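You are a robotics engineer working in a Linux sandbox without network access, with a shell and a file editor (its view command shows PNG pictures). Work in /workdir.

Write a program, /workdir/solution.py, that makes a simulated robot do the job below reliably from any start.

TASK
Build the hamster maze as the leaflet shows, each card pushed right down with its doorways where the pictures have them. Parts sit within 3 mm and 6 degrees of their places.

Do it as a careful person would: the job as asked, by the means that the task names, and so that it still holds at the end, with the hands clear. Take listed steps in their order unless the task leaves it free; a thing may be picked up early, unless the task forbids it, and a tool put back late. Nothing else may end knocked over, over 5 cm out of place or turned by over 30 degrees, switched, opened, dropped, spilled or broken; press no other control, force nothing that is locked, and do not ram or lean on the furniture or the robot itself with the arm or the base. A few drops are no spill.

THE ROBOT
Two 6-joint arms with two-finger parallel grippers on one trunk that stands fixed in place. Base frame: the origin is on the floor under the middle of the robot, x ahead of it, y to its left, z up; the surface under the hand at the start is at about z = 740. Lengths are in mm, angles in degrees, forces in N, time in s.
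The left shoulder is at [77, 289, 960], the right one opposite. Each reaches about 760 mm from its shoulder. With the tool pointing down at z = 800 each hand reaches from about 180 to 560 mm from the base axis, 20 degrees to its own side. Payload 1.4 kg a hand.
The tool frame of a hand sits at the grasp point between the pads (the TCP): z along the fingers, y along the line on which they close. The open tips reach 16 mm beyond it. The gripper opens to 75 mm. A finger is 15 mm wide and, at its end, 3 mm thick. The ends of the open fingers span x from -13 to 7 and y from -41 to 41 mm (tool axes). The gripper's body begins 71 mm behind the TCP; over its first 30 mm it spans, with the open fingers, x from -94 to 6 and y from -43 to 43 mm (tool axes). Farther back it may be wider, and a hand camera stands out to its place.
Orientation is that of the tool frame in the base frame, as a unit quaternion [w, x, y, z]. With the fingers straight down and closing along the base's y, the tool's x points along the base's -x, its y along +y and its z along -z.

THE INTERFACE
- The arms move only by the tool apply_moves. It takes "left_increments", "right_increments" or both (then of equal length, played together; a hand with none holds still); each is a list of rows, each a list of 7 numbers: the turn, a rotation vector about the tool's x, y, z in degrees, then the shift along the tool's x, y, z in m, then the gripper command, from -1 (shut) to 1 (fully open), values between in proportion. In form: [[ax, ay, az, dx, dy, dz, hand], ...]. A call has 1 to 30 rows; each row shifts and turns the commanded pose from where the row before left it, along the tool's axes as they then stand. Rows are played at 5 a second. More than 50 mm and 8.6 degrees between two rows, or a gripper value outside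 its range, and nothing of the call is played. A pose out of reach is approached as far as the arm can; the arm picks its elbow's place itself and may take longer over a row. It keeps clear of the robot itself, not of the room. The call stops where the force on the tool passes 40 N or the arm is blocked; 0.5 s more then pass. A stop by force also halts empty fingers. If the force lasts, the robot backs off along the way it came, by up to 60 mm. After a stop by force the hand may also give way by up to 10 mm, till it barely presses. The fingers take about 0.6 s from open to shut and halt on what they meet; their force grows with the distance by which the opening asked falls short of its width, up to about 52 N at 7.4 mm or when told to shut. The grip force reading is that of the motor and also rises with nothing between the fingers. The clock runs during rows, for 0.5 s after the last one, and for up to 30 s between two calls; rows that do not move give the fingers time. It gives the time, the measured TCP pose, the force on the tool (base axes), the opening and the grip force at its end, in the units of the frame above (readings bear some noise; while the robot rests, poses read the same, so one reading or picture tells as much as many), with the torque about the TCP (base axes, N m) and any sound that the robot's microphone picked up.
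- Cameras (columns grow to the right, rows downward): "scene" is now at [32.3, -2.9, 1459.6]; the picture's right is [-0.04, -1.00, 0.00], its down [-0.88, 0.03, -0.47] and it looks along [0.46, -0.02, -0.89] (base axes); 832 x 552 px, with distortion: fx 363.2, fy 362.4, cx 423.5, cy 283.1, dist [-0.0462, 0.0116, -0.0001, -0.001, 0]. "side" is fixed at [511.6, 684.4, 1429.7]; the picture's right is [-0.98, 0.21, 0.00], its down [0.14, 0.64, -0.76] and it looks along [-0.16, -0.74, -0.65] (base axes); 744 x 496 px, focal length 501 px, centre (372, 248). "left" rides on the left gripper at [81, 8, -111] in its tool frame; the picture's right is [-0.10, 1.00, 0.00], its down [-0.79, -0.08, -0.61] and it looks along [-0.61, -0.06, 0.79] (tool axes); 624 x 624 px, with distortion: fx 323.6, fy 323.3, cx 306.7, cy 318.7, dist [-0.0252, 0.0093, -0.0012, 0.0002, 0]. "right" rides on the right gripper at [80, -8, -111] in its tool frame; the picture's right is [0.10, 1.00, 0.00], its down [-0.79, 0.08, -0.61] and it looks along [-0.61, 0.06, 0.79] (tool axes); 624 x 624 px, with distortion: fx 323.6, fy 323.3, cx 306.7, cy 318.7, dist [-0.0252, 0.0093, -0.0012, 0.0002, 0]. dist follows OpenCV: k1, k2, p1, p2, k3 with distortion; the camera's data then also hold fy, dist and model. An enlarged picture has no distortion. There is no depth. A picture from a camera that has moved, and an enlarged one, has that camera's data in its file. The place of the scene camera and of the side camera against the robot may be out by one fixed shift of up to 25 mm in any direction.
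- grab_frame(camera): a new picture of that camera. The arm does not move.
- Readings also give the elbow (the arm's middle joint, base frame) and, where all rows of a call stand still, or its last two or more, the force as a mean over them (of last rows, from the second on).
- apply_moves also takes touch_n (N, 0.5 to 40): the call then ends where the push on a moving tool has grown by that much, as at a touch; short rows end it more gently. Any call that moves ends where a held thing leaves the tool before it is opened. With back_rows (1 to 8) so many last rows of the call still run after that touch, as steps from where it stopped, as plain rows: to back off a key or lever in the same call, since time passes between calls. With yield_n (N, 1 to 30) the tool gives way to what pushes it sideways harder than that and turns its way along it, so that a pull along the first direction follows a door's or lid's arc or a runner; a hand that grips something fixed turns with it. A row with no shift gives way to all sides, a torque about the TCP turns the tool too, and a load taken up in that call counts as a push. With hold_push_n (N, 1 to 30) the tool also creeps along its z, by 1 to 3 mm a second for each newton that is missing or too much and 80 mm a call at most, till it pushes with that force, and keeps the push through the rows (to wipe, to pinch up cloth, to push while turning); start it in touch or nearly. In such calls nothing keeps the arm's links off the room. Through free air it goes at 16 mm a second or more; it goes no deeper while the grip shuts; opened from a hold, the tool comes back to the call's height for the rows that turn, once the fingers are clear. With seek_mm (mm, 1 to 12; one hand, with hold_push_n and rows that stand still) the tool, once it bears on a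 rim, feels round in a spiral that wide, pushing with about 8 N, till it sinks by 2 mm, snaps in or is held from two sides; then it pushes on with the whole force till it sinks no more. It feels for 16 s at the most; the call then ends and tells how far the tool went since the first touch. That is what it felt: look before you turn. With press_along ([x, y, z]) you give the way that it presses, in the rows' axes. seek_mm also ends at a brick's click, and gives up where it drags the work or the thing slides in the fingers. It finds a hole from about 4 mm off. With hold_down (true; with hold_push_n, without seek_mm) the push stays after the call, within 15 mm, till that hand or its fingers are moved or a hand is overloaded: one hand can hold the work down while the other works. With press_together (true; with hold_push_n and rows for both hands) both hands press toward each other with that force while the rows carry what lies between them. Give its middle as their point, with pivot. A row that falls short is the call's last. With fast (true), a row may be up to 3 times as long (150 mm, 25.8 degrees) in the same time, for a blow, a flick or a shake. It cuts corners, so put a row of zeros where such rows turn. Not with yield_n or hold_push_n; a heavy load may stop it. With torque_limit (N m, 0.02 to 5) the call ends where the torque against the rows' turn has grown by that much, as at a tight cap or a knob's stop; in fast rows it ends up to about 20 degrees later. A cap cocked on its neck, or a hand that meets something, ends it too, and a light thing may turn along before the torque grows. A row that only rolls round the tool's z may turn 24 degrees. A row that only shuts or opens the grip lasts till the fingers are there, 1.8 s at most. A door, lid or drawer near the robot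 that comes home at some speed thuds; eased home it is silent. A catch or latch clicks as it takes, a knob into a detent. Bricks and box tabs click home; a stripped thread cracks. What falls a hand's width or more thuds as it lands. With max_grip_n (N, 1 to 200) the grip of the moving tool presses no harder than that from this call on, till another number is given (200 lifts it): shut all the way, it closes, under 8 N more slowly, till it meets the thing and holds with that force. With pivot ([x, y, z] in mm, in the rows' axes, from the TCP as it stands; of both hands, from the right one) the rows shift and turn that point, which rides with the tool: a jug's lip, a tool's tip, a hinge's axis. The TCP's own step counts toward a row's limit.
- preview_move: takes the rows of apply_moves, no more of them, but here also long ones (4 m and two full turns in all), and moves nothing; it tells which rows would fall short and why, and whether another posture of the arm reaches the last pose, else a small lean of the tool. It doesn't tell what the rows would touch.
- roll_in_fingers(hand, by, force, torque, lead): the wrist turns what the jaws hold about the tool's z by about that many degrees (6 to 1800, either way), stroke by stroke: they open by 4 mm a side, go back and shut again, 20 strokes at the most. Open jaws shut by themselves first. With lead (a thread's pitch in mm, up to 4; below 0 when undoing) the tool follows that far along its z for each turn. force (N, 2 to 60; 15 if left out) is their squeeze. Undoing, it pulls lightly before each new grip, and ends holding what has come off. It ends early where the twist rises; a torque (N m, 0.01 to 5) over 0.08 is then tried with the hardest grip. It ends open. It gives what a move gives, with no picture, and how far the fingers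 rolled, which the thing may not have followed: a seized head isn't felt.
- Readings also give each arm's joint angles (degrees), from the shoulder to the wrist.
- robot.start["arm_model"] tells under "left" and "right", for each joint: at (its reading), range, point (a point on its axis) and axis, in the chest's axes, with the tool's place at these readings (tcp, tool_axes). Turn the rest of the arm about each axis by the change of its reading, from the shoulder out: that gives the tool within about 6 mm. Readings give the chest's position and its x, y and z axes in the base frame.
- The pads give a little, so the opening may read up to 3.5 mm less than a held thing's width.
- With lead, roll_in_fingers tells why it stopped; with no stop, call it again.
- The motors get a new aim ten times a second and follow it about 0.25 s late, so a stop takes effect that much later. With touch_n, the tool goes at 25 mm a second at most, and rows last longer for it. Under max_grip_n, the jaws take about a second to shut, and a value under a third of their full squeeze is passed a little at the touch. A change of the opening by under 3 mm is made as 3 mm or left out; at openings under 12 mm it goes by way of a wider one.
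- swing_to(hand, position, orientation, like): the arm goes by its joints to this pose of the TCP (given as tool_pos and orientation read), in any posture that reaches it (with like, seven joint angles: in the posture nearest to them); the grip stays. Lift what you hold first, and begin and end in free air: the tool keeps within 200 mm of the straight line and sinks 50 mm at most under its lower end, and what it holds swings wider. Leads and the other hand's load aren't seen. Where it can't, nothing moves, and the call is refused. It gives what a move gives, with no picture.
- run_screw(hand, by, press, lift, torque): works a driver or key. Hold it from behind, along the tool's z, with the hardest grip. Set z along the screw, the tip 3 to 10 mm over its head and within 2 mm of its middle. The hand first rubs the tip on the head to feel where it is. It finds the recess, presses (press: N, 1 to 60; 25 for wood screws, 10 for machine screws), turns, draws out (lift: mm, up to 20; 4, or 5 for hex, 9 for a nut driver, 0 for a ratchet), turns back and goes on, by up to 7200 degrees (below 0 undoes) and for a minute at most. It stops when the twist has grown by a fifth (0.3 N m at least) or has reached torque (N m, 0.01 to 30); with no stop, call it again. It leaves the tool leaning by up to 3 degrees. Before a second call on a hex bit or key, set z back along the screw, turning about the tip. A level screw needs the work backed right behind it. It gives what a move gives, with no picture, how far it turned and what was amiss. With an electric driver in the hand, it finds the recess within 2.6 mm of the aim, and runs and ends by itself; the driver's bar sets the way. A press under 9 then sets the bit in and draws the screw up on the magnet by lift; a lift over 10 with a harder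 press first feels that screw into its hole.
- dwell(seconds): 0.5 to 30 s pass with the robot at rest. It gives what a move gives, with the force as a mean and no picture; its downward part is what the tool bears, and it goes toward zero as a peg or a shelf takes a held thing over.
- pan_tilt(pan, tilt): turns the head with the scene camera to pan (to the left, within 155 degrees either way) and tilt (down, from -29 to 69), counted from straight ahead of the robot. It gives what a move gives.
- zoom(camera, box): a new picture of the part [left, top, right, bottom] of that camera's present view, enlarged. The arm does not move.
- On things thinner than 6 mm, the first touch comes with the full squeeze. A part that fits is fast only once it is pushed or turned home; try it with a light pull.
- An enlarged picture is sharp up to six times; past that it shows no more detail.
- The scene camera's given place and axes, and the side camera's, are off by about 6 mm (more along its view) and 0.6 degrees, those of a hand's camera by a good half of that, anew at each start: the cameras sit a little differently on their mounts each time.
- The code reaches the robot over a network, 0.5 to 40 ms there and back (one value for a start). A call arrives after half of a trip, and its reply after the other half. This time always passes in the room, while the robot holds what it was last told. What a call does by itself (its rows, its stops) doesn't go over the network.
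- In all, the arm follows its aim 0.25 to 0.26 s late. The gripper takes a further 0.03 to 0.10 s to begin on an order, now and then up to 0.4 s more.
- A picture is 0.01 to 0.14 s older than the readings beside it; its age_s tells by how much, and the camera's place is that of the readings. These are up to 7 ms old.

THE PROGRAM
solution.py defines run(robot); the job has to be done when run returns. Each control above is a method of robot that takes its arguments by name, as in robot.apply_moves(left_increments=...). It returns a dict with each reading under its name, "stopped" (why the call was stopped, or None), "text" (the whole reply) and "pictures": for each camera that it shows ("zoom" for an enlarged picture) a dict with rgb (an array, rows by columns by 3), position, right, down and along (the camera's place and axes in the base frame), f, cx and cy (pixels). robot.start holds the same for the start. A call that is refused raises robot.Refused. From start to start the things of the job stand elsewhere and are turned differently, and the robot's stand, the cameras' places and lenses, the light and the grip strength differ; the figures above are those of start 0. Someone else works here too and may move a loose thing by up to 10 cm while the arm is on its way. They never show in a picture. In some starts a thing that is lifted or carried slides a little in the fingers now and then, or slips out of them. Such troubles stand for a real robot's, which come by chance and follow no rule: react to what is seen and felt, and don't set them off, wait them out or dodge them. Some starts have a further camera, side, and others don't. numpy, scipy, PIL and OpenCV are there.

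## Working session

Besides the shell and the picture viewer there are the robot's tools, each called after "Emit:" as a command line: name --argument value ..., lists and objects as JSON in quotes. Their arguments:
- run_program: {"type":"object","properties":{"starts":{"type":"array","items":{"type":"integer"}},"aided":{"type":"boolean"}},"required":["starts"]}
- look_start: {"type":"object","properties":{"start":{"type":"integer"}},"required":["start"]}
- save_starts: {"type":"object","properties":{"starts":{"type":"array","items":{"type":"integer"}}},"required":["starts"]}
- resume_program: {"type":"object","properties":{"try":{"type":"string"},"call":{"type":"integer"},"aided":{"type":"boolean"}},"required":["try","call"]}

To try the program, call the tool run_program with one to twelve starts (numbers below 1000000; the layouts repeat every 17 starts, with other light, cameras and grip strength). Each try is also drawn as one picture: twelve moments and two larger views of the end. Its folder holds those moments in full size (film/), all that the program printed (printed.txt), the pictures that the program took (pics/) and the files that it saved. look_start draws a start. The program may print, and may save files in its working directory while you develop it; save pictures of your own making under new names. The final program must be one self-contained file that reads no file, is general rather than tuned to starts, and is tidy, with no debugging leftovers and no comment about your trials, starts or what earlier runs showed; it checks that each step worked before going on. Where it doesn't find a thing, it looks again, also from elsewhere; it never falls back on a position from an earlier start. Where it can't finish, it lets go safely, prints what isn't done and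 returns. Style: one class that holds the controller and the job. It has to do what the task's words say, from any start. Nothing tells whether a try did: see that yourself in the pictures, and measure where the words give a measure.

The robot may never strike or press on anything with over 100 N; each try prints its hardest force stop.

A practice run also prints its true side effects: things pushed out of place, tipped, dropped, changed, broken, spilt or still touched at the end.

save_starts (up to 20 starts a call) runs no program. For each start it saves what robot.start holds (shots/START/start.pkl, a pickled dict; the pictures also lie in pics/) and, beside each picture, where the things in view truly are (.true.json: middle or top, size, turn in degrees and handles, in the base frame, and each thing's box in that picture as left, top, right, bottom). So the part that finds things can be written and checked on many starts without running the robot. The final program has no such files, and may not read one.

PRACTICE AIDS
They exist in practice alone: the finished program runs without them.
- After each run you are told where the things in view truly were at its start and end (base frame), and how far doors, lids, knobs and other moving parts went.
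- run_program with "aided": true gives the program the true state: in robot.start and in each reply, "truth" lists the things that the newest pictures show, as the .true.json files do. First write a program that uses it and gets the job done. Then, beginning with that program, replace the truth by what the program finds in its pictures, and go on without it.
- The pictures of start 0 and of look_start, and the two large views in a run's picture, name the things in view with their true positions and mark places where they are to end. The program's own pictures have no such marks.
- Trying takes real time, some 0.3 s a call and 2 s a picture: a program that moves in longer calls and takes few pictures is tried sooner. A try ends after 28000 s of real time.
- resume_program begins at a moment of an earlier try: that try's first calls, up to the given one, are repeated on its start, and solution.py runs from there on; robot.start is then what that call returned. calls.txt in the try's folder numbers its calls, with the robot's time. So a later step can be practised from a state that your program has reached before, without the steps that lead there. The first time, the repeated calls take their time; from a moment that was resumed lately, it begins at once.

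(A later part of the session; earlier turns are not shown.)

```bash
cd /workdir; sed -n 481,980p solution.py
```

```text
    eye = apply(inv(frame), view.camera[:3, 3])
    sight = unit(body.points - eye)
    across = np.cross(body.runs, sight)
    points = body.points + unit(across) * body.radii[:, None]
    chosen = np.nonzero(within(view, project(view, apply(frame, points))) & (np.linalg.norm(across, axis=1) > 0.2))[0]
    chosen = chosen[~hidden(view.camera[:3, 3], apply(frame, points[chosen]), view.screen, 0)]
    chosen = chosen[~hidden(eye, points[chosen], body)]
    if len(chosen) > limit:
        chosen = chosen[np.linspace(0, len(chosen) - 1, limit).astype(int)]
    return points[chosen], body.runs[chosen]


def traces(view, frame, points, runs):
    """Pixels of edge samples, and the normals of their edges in the picture."""
    spots = project(view, apply(frame, points))
    along = unit(project(view, apply(frame, points + runs * 0.5)) - spots)
    return spots, along[:, ::-1] * [1, -1]


def find_steps(view, spots, normals, reach):
    """Offsets along the normals to the likeliest step in colour, and how clear each is (0 to 1)."""
    offsets = np.arange(-np.ceil(reach) - 2, np.ceil(reach) + 2.1, 0.5 if reach < 5 else 1)
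    step = offsets[1] - offsets[0]
    grid = (spots[:, None, None] + normals[:, None, None] * offsets[:, None, None]
            + (normals[:, ::-1] * [1, -1])[:, None, None] * np.arange(-2, 3)[:, None])
    profile = sample(view.smooth, grid).mean(2)
    span = round(1 / step)
    change = profile[:, 2 * span:] - profile[:, :-2 * span]
    level = (profile[:, 2 * span:] + profile[:, :-2 * span]).mean(2) / 2
    strength = np.linalg.norm(change, axis=2) / np.sqrt(level + 15)
    offsets = offsets[span + 1:-span - 1]
    before, here, after = strength[:, :-2], strength[:, 1:-1], strength[:, 2:]
    peaks = (here > before) & (here >= after) & (np.abs(offsets) <= reach)
    clear = peaks * np.clip((here - 0.5) / 2.5, 0, 1)
    best = np.argmax(clear * here**0.3 * np.exp(-(offsets / reach)**2), 1)
    rows = np.arange(len(spots))
    before, here, after = before[rows, best], here[rows, best], after[rows, best]
    fine = np.clip((before - after) / (2 * (before + after - 2 * here) - 1e-9), -0.5, 0.5)
    return offsets[best] + fine * step, clear[rows, best]


def fit_edges(views, body, start, spread, reaches, pivot=(0, 0, 0), limit=1500):
    """Fit a shape's pose to the edges in pictures.

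    spread is the doubt about the starting pose (three shifts, three turns about the pivot, in the shape's
    axes), and reaches are the search widths in pixels, round by round. Gives the pose, the share and
    number of edge samples that were found in place, whether too few were in sight, and the doubt that is left.
    """
    anchor, step = start @ pose(pivot), np.zeros(6)
    prior = np.diag(1 / np.square(spread))
    frame, seen, last = start, [], np.full(6, np.inf)
    for reach in reaches:
        if np.abs(step - last).max() > 1:
            seen, last = [in_sight(view, body, frame, limit) for view in views], step.copy()
        slopes, misses, weights = [np.zeros((0, 6))], [np.zeros(0)], [np.zeros(0)]
        trials = [anchor @ nudge(step + 0.01 * axis) @ inv(pose(pivot)) for axis in np.eye(6)]
        for view, (points, runs) in zip(views, seen):
            if len(points):
                spots, normals = traces(view, frame, points, runs)
                offsets, clear = find_steps(view, spots, normals, reach)
                moves = np.array([project(view, apply(trial, points)) - spots for trial in trials])
                slopes.append(np.einsum("knj,nj->nk", moves, normals) / 0.01)
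                misses.append(offsets)
                weights.append(clear)
        slopes, misses, weights = np.vstack(slopes), np.concatenate(misses), np.concatenate(weights)
        change, scale = np.zeros(6), max(0.5, reach / 4)
        for width in (3 * scale, 2 * scale, scale, scale):
            trust = weights / (1 + ((misses - slopes @ change) / width)**2)**2 / (2 * scale)**2
            normal = slopes.T @ (slopes * trust[:, None]) + prior
            change = np.linalg.solve(normal, slopes.T @ (trust * misses) - prior @ step)
        step = step + change
        frame = anchor @ nudge(step) @ inv(pose(pivot))
    found = np.minimum(1, 2 * weights) * (np.abs(misses - slopes @ change) < reaches[-1] / 2)
    return Bag(pose=frame, share=found.sum() / max(1, len(found)), count=found.sum(), blind=len(found) < 25, step=step,
               doubt=np.sqrt(np.diag(np.linalg.inv(normal))))


def edge_maps(view, width):
    """For six directions of the normal, how near each pixel lies to such an edge (1 on it)."""
    if width in view.maps:
        return view.maps[width]
    dx, dy = (cv2.Sobel(view.smooth, cv2.CV_32F, *order) / 4 for order in ((1, 0), (0, 1)))
    xx, xy, yy = (cv2.blur((a * b).sum(2), (5, 5)) for a, b in ((dx, dx), (dx, dy), (dy, dy)))
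    direction = np.arctan2(2 * xy, xx - yy) / 2
    strong = np.hypot(2 * xy, xx - yy) / (view.smooth.mean(2) + 15) > 4
    maps = []
    for k in range(6):
        aligned = np.cos(2 * (direction - k * np.pi / 6)) > 0.6
        distance = cv2.distanceTransform((~(strong & aligned)).astype(np.uint8), cv2.DIST_L2, 3)
        maps.append(np.exp(-(np.minimum(distance, 50) / width)**2))
    view.maps[width] = np.array(maps)
    return view.maps[width]


def edge_scores(view, body, start, trials, width):
    """How well a shape's edges meet the picture's at each of many poses near a start (0 to 1)."""
    points, runs = in_sight(view, body, start, 350)
    if len(points) < 10:
        return np.zeros(len(trials))
    normals = traces(view, start, points, runs)[1]
    bins = np.round(np.arctan2(normals[:, 1], normals[:, 0]) / (np.pi / 6)).astype(int) % 6
    spots = pixels(view, carried(inv(view.camera) @ np.asarray(trials), points))
    inside = within(view, spots, 0)
    column, row = np.moveaxis(np.where(inside[..., None], np.round(spots), 0).astype(int), -1, 0)
    return np.where(inside, edge_maps(view, width)[bins, row, column], 0.3).mean(1)


def board_green(rgb):
    red, green, blue = np.moveaxis(rgb + 4, -1, 0)
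    return (green > 1.04 * red) & (green > 0.98 * blue) & (blue > 0.55 * green) & (green < 2 * red) & (green > 25)


def plan_view(view, mask, z, low, high, cell):
    """A mask as it falls on a level plane, between two corners; rows run along x and columns along y."""
    x, y = np.meshgrid(*(np.arange(a, b, cell) for a, b in zip(low, high)), indexing="ij")
    spots = project(view, np.stack([x, y, np.full(x.shape, z)], -1))
    return np.where(within(view, spots), sample(mask.astype(np.float32), spots), 0).astype(np.float32)


def board_poses(view, z):
    """Likely poses of the board in a picture, from its green around the maze."""
    cell, low = 6, (-100, -900)
    green = plan_view(view, board_green(view.smooth), z, low, (1100, 900), cell)
    x, y = np.meshgrid(np.arange(-330, 331, cell), np.arange(-480, 481, cell), indexing="ij")
    found = []
    for angle in range(-24, 25, 2):
        u, v = np.abs(np.moveaxis(apply(spin(2, -angle), np.stack([x, y, 0 * x], -1)), -1, 0)[:2])
        pattern = np.where((u < 150) & (v < 390), 1, -1.0 * ((u < 190) & (v < 430))) - 2 * ((u < 110) & (v < 120))
        _, score, _, (column, row) = cv2.minMaxLoc(cv2.matchTemplate(green, pattern.astype(np.float32), cv2.TM_CCORR))
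        found.append((-score, angle, low[0] + 330 + row * cell, low[1] + 480 + column * cell))
    return [shift(x, y, z) @ spin(2, angle) for _, angle, x, y in sorted(found)[:3]]


def search(view, body, start, trials, spread, width, pivot=(0, 0, 0), enough=0.75, count=4):
    """Fit a shape from the best few trial poses that differ; gives the best fit."""
    fits, tried = [], []
    for trial in np.asarray(trials)[np.argsort(-edge_scores(view, body, start, trials, width))]:
        if all(np.abs(gap(trial, other) / spread).max() > 0.5 for other in tried):
            tried.append(trial)
            fits.append(fit_edges([view], body, trial, spread, [2.5 * width, 1.5 * width, 5, 3, 2, 2], pivot, 800))
            if len(fits) == count or fits[-1].share > enough:
                break
    return max(fits, key=lambda fit: fit.share)


def likely_poses(view, body, anchor, covariance):
    """Poses of a shape that meet a picture best, drawn from a doubt about an anchor and narrowed round by round."""
    chance, steps = np.random.default_rng(0), np.zeros((1, 6))
    for share, width in ((1, 9), (0.4, 6), (0.15, 4)):
        scatter = chance.normal(size=(len(steps), 1800 // len(steps), 6)) @ np.linalg.cholesky(covariance).T
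        steps = (steps[:, None] + share * scatter).reshape(-1, 6)
        trials = np.array([anchor @ nudge(step) @ inv(anchor) for step in steps])
        best = np.argsort(-edge_scores(view, body, np.eye(4), trials, width))[:30]
        steps = steps[best]
    return trials[best]


def fit_kit(view, kit, tool, covariance):
    """The kit's pose in a hand's picture, given the doubt about the hand; a weak fit is tried again from round about."""
    doubt, pivot = np.sqrt(np.diag(covariance)), tool[:3, 3]
    spread = np.repeat([2 + 2 * doubt[:3].max(), 0.6 + 2 * doubt[3:].max()], 3)
    fits = [fit_edges([view], kit, np.eye(4), spread, [10, 6, 4, 3, 2, 2], pivot)]
    for wide in (1.2, 2):
        if max(fit.share for fit in fits) < 0.78:
            trials = likely_poses(view, kit, tool, wide**2 * (covariance + np.diag([9, 9, 9, 0.5, 0.5, 0.5])))
            fits.append(search(view, kit, np.eye(4), trials, np.maximum(spread, [8, 8, 8, 2, 2, 2]), 4, pivot, 0.78))
    for step in np.vstack([np.eye(3), -np.eye(3)]) * 4:
        best = max(fits, key=lambda fit: fit.share)
        if best.share < 0.78:
            fits.append(fit_edges([view], kit, pose(step) @ best.pose, spread + 2, [6, 5, 4, 3, 2, 2], pivot))
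    return max(fits, key=lambda fit: fit.share)


def scale_at(view, point):
    """Pixels to the mm at a point."""
    return view.focal[0] / max(40, apply(inv(view.camera), point)[2])


def reaches_at(scale, widest):
    """Search widths in pixels, round by round, from so many mm down."""
    return np.maximum(2, scale * np.geomspace(widest, 0.6, 6))


def wary(view, start, found, middle):
    """A found pose, less its shift from the start along a flat line of sight, which a picture tells poorly."""
    sight = unit(apply(start, middle) - view.camera[:3, 3])
    flat = unit(sight * [1, 1, 0])
    along = flat @ (apply(found, middle) - apply(start, middle))
    return pose(-flat * along * np.interp(-sight[2], [0.25, 0.6], [1, 0])) @ found


def fit_racked(view, part):
    """Fit a card or the flag in its rack, where it may lean to either side."""
    fits = [fit_edges([view], part.shape, part.pose @ spin(0, tilt), [1, 0.5, 0.2, 2, 0.1, 0.3], (6, 4, 3, 2, 2), part.middle)
            for tilt in RACK_TILTS]
    return max(fits, key=lambda fit: fit.share + 0.08 * (fit is fits[0]))


def cup_purple(view):
    red, green, blue = np.moveaxis(view.smooth + 4, -1, 0)
    return ((red > 1.2 * green) & (blue > 1.15 * green) & (blue > 0.62 * red) & (red > 24)).astype(np.float32)


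def hurdle_paint(view):
    """The hurdles' orange (2) and their white (1), which is bluer than what lies round it."""
    red, green, blue = np.moveaxis(view.smooth + 4, -1, 0)
    span = min(151, int(30 * scale_at(view, on_level(view, np.array(red.shape[::-1]) / 2, 0)[0])) | 1)
    around = cv2.morphologyEx(blue, cv2.MORPH_OPEN, np.ones((span, span), np.uint8))
    white = (blue > 1.25 * around) & (blue > 0.66 * red) & (red > 0.95 * green) & (blue > 60) & (green > 0.8 * blue)
    return np.maximum(white, 2 * ((red > 1.85 * green) & (green > 1.2 * blue) & (red > 50))).astype(np.float32)


def paint_map(view, part):
    if part.paint not in view.maps:
        view.maps[part.paint] = part.paint(view)
    return view.maps[part.paint]


def sightings(view, part, painted, low, high, count):
    """Points between two corners where the view shows the most of a part's paint that no known thing accounts for."""
    cell, level, eye = 2, 9, view.camera[:3, 3]
    plan = plan_view(view, paint_map(view, part), level, low, high, cell)
    plan = cv2.morphologyEx(plan, cv2.MORPH_OPEN, np.ones((2, 2), np.uint8))
    cells = np.argwhere(plan > 0)
    points = np.c_[cells * cell + low, np.full(len(cells), level)]
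    on_board, on_table = (eye + (points - eye) * (z - eye[2]) / (level - eye[2]) for z in (0, TABLE))
    on_label = (np.abs(on_board[:, :2] - [-136, 310]) < [13, 64]).all(1)
    plan[tuple(cells[on_label].T)] *= np.where(plan[tuple(cells[on_label].T)] > 1.2, 1, 0.15)
    plan[tuple(cells[hidden(eye, points, view.screen, 2) | hidden(eye, on_table, painted, 3)].T)] = 0
    density, found = cv2.GaussianBlur(plan, (0, 0), 9 / cell), []
    while len(found) < count and density.max() > 0.1:
        row, column = np.unravel_index(density.argmax(), density.shape)
        found.append(np.array([low[0] + row * cell, low[1] + column * cell, level]))
        cv2.circle(density, (int(column), int(row)), 26 // cell, 0, -1)
    return found


def paint_cover(view, part, points):
    """Share of some points that show a part's paint."""
    spots = project(view, points)
    return np.where(within(view, spots, 0), np.minimum(1, sample(paint_map(view, part), spots)), 0.3).mean(-1)


def can_rest(part, frames, relief, give):
    """At which of some poses a part would stay: not sunk into anything, and borne all round its middle."""
    points = carried(frames, part.skin)
    result = headroom(relief, points, -3).min(1) > -give
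    touching = headroom(relief, points[result], 3) < give
    around = np.array([spin(2, angle)[:3, 0] for angle in range(0, 360, 45)]).T
    spans = (points[result] - carried(frames[result], part.middle[None])) @ around
    result[result] = np.where(touching[..., None], spans, -9).max(1).min(1) > -1
    return result


def locate(view, part, point, relief):
    """The poses that a loose part seen about a point may have, best first, from all the ways in which it can rest."""
    spot, scale, trials = project(view, point), scale_at(view, point), []
    grid = np.array([shift(x, y) for x in range(-14, 15, 2) for y in range(-14, 15, 2)])
    for rest, level in itertools.product(part.rests, (TABLE, 0, FLOOR)):
        start = pose(on_level(view, spot, level - apply(rest, part.skin)[:, 2].min())[0]) @ rest
        borne = part.skin[apply(rest, part.skin)[:, 2].argmin()] if leaning(part, rest) else part.middle
        below = carried(grid @ start, borne[None])[:, 0] * [1, 1, 0] + [0, 0, level]
        frames = (grid @ start)[(headroom(relief, below, 3) < 1) & (headroom(relief, below, -3) > -1)]
        frames = frames[can_rest(part, frames, relief, 2)] if len(frames) else frames
        if len(frames):
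            scores = edge_scores(view, part.shape, start, frames, round(1 + 1.2 * scale))
            scores += 0.5 * paint_cover(view, part, carried(frames, part.core))
            trials.append((scores.max() - 0.1 * leaning(part, rest), frames[scores.argmax()]))
    trials = distinct(part, [Bag(score=score, pose=frame) for score, frame in trials], 9, 12)
    fits = [refine(view, part, trial.pose, 3) for trial in trials]
    fits += [] if part.pose is None else [refine(view, part, part.pose, 3)]
    flip = pose(part.middle) @ spin(0, 180) @ pose(-part.middle)
    fits += [refine(view, part, fit.pose @ flip, 2) for fit in distinct(part, fits, 6, 2)]
    fits = [polish(view, part, fit) for fit in distinct(part, fits, 6, 5)]
    for fit in fits:
        fit.score -= 0.2 * (not can_rest(part, fit.pose[None], relief, 2.5)[0]) + part.rarely_upturned * (fit.pose[2, 2] < -0.9)
    return distinct(part, fits, 6, 4)


def distinct(part, fits, apart, count):
    """The best few of some fits whose poses are so many mm apart."""
    kept = []
    for fit in sorted(fits, key=lambda fit: -fit.score):
        if len(kept) < count and all(unlike(part, fit.pose, other.pose) > apart for other in kept):
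            kept.append(fit)
    return kept


def leaning(part, frame):
    """Whether a part at a pose lies on none of its faces."""
    return np.abs((frame @ part.twins)[:, 2, :3]).max() < np.cos(np.radians(6))


def laid_flat(view, part, frame):
    """A nearly flat pose made quite flat, and moved along the line of sight onto the nearest level."""
    frame = max(frame @ part.twins, key=lambda twin: np.abs(twin[2, :3]).max())
    middle, up = apply(frame, part.middle), frame[:3, :3] @ np.round(frame[2, :3])
    flat = pose(rotation=turn(np.degrees(np.cross(up, (0, 0, 1)))) @ frame[:3, :3]) @ pose(-part.middle)
    height = -apply(flat, part.skin)[:, 2].min()
    level = min((TABLE, 0, FLOOR), key=lambda level: abs(level + height - middle[2]))
    return pose(on_level(view, project(view, middle), level + height)[0]) @ flat


def unlike(part, frame, other):
    """The most by which a part's points differ between two poses, in mm."""
    return np.linalg.norm(carried(frame @ part.twins, part.skin) - apply(other, part.skin), axis=-1).max(1).min()


def refine(view, part, start, doubt):
    """Fit a loose part near a pose; one that lies flat stays so. The score also counts its paint."""
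    middle = pose(apply(start, part.middle))
    body, scale = moved(inv(middle) @ start, part.shape), scale_at(view, middle[:3, 3])
    free = leaning(part, start)
    spread = np.array([1, 1, 1, 3, 3, 3] if free else [1, 1, 0.1, 0.05, 0.05, 3]) * doubt
    fit = fit_edges([view], body, middle, spread, reaches_at(scale, 1.2 * doubt))
    fit.pose = middle @ nudge(fit.step * (1 if free else [1, 1, 0, 0, 0, 1])) @ inv(middle) @ start
    if free and not leaning(part, fit.pose):
        return refine(view, part, laid_flat(view, part, fit.pose), 1.5)
    core = apply(fit.pose, part.core)
    core = core[~hidden(view.camera[:3, 3], core, view.screen)]
    fit.cover = paint_cover(view, part, core) if len(core) else 0
    fit.score = fit.share * fit.count / (fit.count + 12) + 0.3 * fit.cover - 0.1 * free
    return fit


def polish(view, part, fit):
    """Try a weak fit again from all round, as it may have caught on the wrong edges."""
    starts = [shift(*spin(2, angle)[:2, 0] * 2.5) @ fit.pose for angle in range(0, 360, 60) if fit.share < 0.75]
    return max([fit] + [refine(view, part, start, 1.5) for start in starts], key=lambda fit: fit.score)

# ---------------------------------------------------------------- what the readings miss
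# An arm's errors: its mount (6), joint offsets (6), sag (6), play (6) and a local rest at the tool (6).

FRICTION = np.array([0.45, 1.35, 1.0, 1.3, 1.25, 0.85])
SCATTER = np.array([0.05, 0.3, 0.22, 0.15, 0.15, 0.12])
PLAY = np.array([0.2, 0.05, 0.02, 0.08, 0.17, 0.07])
SAG = np.array([0, 0.05, 0.02, 0.5, 0.3, 0])
BLOCKED = 9.0
ROUGHLY = np.array([2.5, 2, 5, 2, 2, 2])
POISED, PARKED = np.array([-8.0, -12, 112, 68, 90, -8]), np.array([0.0, -10, 80, 45, 90, 0])
LOCAL_DOUBT = np.array([0.6, 0.6, 0.6, 0.17, 0.17, 0.17])
ERROR_DOUBT = np.r_[[9] * 3, [1.2] * 3, [2.5] * 6, SAG * 0.6, PLAY * 0.5, LOCAL_DOUBT]


def new_arm(hand):
    return Bag(hand=hand, base=np.eye(4), errors=np.r_[np.zeros(12), SAG, np.zeros(12)],
               covariance=np.diag(ERROR_DOUBT**2), friction=np.array([-FRICTION, FRICTION]), slack=np.zeros(6),
               joints=None, aim=None, width=75.0, grip=1.0, mount=None, seen_at=np.zeros(6), held=None, hold=None,
               shunned=[])


def weight_torques(joints):
    """Torque of the arm's own weight on each joint, in N m."""
    angles = np.radians(np.moveaxis(joints, -1, 0))
    fore, pitch = angles[1] + angles[2], angles[1] + angles[2] + angles[3]
    wrist = (1.05 + 0.52 * np.sin(angles[4])) * np.sin(pitch)
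    elbow = 4.95 * np.sin(fore) - 1.44 * np.cos(fore) + wrist
    sway = -0.52 * np.cos(angles[4]) * np.cos(pitch)
    return np.stack([0 * fore, 8.5 * np.sin(angles[1]) + elbow, elbow, wrist, sway, 0 * fore], -1)


def joint_errors(arm, joints, errors):
    return errors[6:12] + errors[12:18] * weight_torques(joints) + errors[18:24] * arm.slack


def arm_mount(arm, errors):
    shoulder = shift(60, 300 * SIDES[arm.hand], 960)
    return arm.base @ shoulder @ nudge(errors[:6]) @ inv(shoulder)


def tool_at(arm, joints=None, errors=None):
    """True pose of the tool in the kit's frame, by default as the arm stands."""
    joints, errors = arm.joints if joints is None else joints, arm.errors if errors is None else errors
    return arm_mount(arm, errors) @ forward(arm.hand, joints + joint_errors(arm, joints, errors)) @ nudge(errors[24:])


def joints_for(arm, tools):
    """Joint readings that bring the tool to true poses, and the leeway there (mm; a degree counts as 2)."""
    true, reach = inverse(arm.hand, inv(arm_mount(arm, arm.errors)) @ tools @ inv(nudge(arm.errors[24:])))
    joints = true - joint_errors(arm, true - joint_errors(arm, true, arm.errors), arm.errors)
    limits = np.minimum(np.minimum(joints, true) - JOINT_LOW, JOINT_HIGH - np.maximum(joints, true)).min(-1)
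    return joints, np.min([reach, spare_reach(joints[..., 2]), 2 * limits], 0)


def body_room(arm, joints, width):
    """How far a hand keeps from the robot's platform and from its own shoulder, both as read and in truth."""
    both = np.array([joints, joints + joint_errors(arm, joints, arm.errors)])
    points = carried(forward(arm.hand, both), hand_corners(width))
    column = [(60, 300 * SIDES[arm.hand], z) for z in (872, 1000)]
    platform, shoulder = (np.linalg.norm(points - points.clip(*box), axis=-1) for box in (PLATFORM, column))
    return np.minimum(platform, shoulder - 68).min((0, -1))


def shunning(arm, joints):
    """What it costs to go again to about a posture that has led to a setback."""
    return sum(8 * np.exp(-np.square(joints - other).sum(-1) / 20**2) for other in arm.shunned)


def dipped(arm, joints, point, z):
    """Joint angles with the shoulder alone turned so that a point of the tool comes to a height."""
    for _ in range(2):
        here, there = ((tool_at(arm, joints + [0, k, 0, 0, 0, 0]) @ point)[2, 3] for k in (0, 1))
        joints = joints + [0, (z - here) / (there - here), 0, 0, 0, 0]
    return joints


def foresee(arm):
    """Let the local rest fade with the way gone since the last look; gives slopes and doubt of the tool's pose."""
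    kept = 0.9 * np.exp(-size(arm.joints - arm.seen_at) / 15)
    fade = np.r_[np.ones(24), [kept] * 6]
    arm.errors, arm.seen_at = arm.errors * fade, arm.joints
    arm.covariance = arm.covariance * np.outer(fade, fade) + np.diag((1 - fade**2) * ERROR_DOUBT**2)
    slopes = slopes_of(lambda errors: tool_at(arm, errors=errors), arm.errors)
    return slopes @ arm.covariance @ slopes.T


def learn(arm, tool, doubt):
    """Kalman step of an arm's errors toward a tool pose that a picture has shown."""
    errors = arm.errors
    for _ in range(2):
        slopes = slopes_of(lambda values: tool_at(arm, errors=values), errors)
        miss = gap(tool_at(arm, errors=errors), tool) + slopes @ (errors - arm.errors)
        gain = arm.covariance @ slopes.T @ np.linalg.inv(slopes @ arm.covariance @ slopes.T + np.diag(doubt**2))
        errors = arm.errors + gain @ miss
    arm.errors, arm.covariance = errors, arm.covariance - gain @ slopes @ arm.covariance

# ---------------------------------------------------------------- the parts, in the leaflet's order
# A part has its pose, its goal, the turns that leave it looking the same (twins), its feet, the height over
# its goal at which it meets its seat (rim), the share of that under which it stands safely (footing), and
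# the miss along its x and y that the seat takes (slack).
# A loose part also has the ways in which it can rest, and those in which it may be set down on the way (stands).

FINGERTIP = np.array([1.0, 0, 16])
MOVE_COST = 6.0
TIGHT, BARRED = 7.0, 100.0
SKEW = np.array([3, 1.5, 8, 5, 11])
TIP_CORNERS = np.array([(6.0, 0, 15), (-4, 0, 15)])
HOVER = 6.0
GENTLE = 9.0
PATIENCE = 14
SIGHT_LINE = np.linspace((4, 0, 0), (81, 0, -111), 40)
STOPS = [(0, 0, FLOOR), (-42, 10, FLOOR), (30, 25, FLOOR), (-70, 330, 0), (0, 335, 0), (-110, -200, 0), (-110, -300, 0)]


def grasp_at(frame, lean, reach, width, cost):
    """A grasp: the tool's pose in the part's frame, closing along a frame's y with the tips so far past its origin."""
    return Bag(tool=frame @ spin(1, lean) @ DOWN @ shift(z=reach) @ pose(-FINGERTIP), width=width, cost=cost)


def top_grasps(height, places, depths, yaw=0, width=4, cost=0):
    """Grasps on the top of a card: by its faces, or turned by a yaw."""
    return [grasp_at(shift(x, 0, height - depth) @ spin(2, yaw + flip), lean, 0, width,
                     cost + abs(x) / 30 + (max(depths) - depth) / 6)
            for flip in (0, 180) for x in places for depth in depths for lean in range(-50, 56, 5)]


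def ring_grasps(frame, reaches, width, cost):
    """Whole rings of 36 grasps round a frame's y."""
    return [grasp_at(frame, lean, reach, width, cost + (max(reaches) - reach) / 4)
            for reach in reaches for lean in range(0, 360, 10)]


def new_part(name, body, start, goal, half, rim, slack, grasps, **more):
    top = corners_of(body)[..., 2].max()
    feet = np.array([(x * half[0], y * half[1], 0) for x in (-1, 1) for y in (-1, 1)])
    if start is not None:
        palms = carried(np.array([grasp.tool for grasp in grasps]), palm_points())
        grasps = [grasp for grasp, palm in zip(grasps, palms) if distances(palm, body).min() > 5]
    usual = dict(twins=np.eye(4)[None], squeeze=200, skin=body.points[::2], entry=np.zeros(3),
                 middle=corners_of(body).mean((0, 1)), core=body.points[body.points[:, 2] > top - 25][::3],
                 seating=[1, 0.4, 3, 0.6, 1.5, 0.2], swivel=0.5, footing=0.8, home_rim=RACK_TOP, round=False)
    return Bag(name=name, shape=body, pose=start, goal=goal, feet=feet, rim=rim, slack=np.array(slack), grasps=grasps,
               top=top, rise=max(45, rim + 20), home=start, loose=start is None, known=start is not None, done=False,
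               patience=PATIENCE, **{**usual, **more})


def loose_part(name, body, goal, half, slack, grasps, middle, rests, stands, twin_step, **more):
    return new_part(name, body, None, goal, half, 3.55, slack, grasps, middle=np.array(middle, float),
                    rests=[rest @ inv(pose(middle)) for rest in rests], stands=stands,
                    twins=np.array([spin(2, angle) for angle in range(0, 360, twin_step)]), **more)


def cup():
    def rings(profile, count):
        return np.array([start for radius, z in profile for start, _ in circle(0, 0, radius, z, count)])

    grasps = [grasp for z in (11, 15) for grasp in ring_grasps(shift(z=z), (0, 4, 8), 30.5, 0)]
    grasps += ring_grasps(shift(z=11) @ spin(0, 90), (-7.5, -5, 0), 22, 3)
    stands = [np.eye(4), spin(0, 180)] + [spin(2, yaw) @ spin(0, 88) for yaw in range(0, 360, 15)]
    rests = stands + [spin(2, yaw) @ spin(0, roll) for roll in (12, 45, 135) for yaw in range(0, 360, 15)]
    skin = rings([(13.6, 0), (14.8, 1.5), (15, 8), (15.25, 14.5), (15.5, 21), (14.2, 22)], 16)
    core = rings(itertools.product((6, 12), (4, 11, 19)), 8)
    return loose_part("purple cup", cup_shape(), shift(*RING, FLOOR), (0, 0), (2.5, 2.5), grasps, (0, 0, 11), rests, stands,
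                      15, skin=skin, core=core, paint=cup_purple, rarely_upturned=0.12, span=190, squeeze=GENTLE, round=True)


def hurdle(name, y):
    grasps = [grasp for x in (0, -8, 8, -16, 16) for grasp in ring_grasps(shift(x, 0, 9), (-2, 1, 4), 12, x * x / 120)]
    grasps += ring_grasps(shift(z=9) @ spin(2, 90), (-2, 1, 4), 44, 0.5)
    grasps += [grasp for x in (0, -16, 16) for roll in (90, -90)
```

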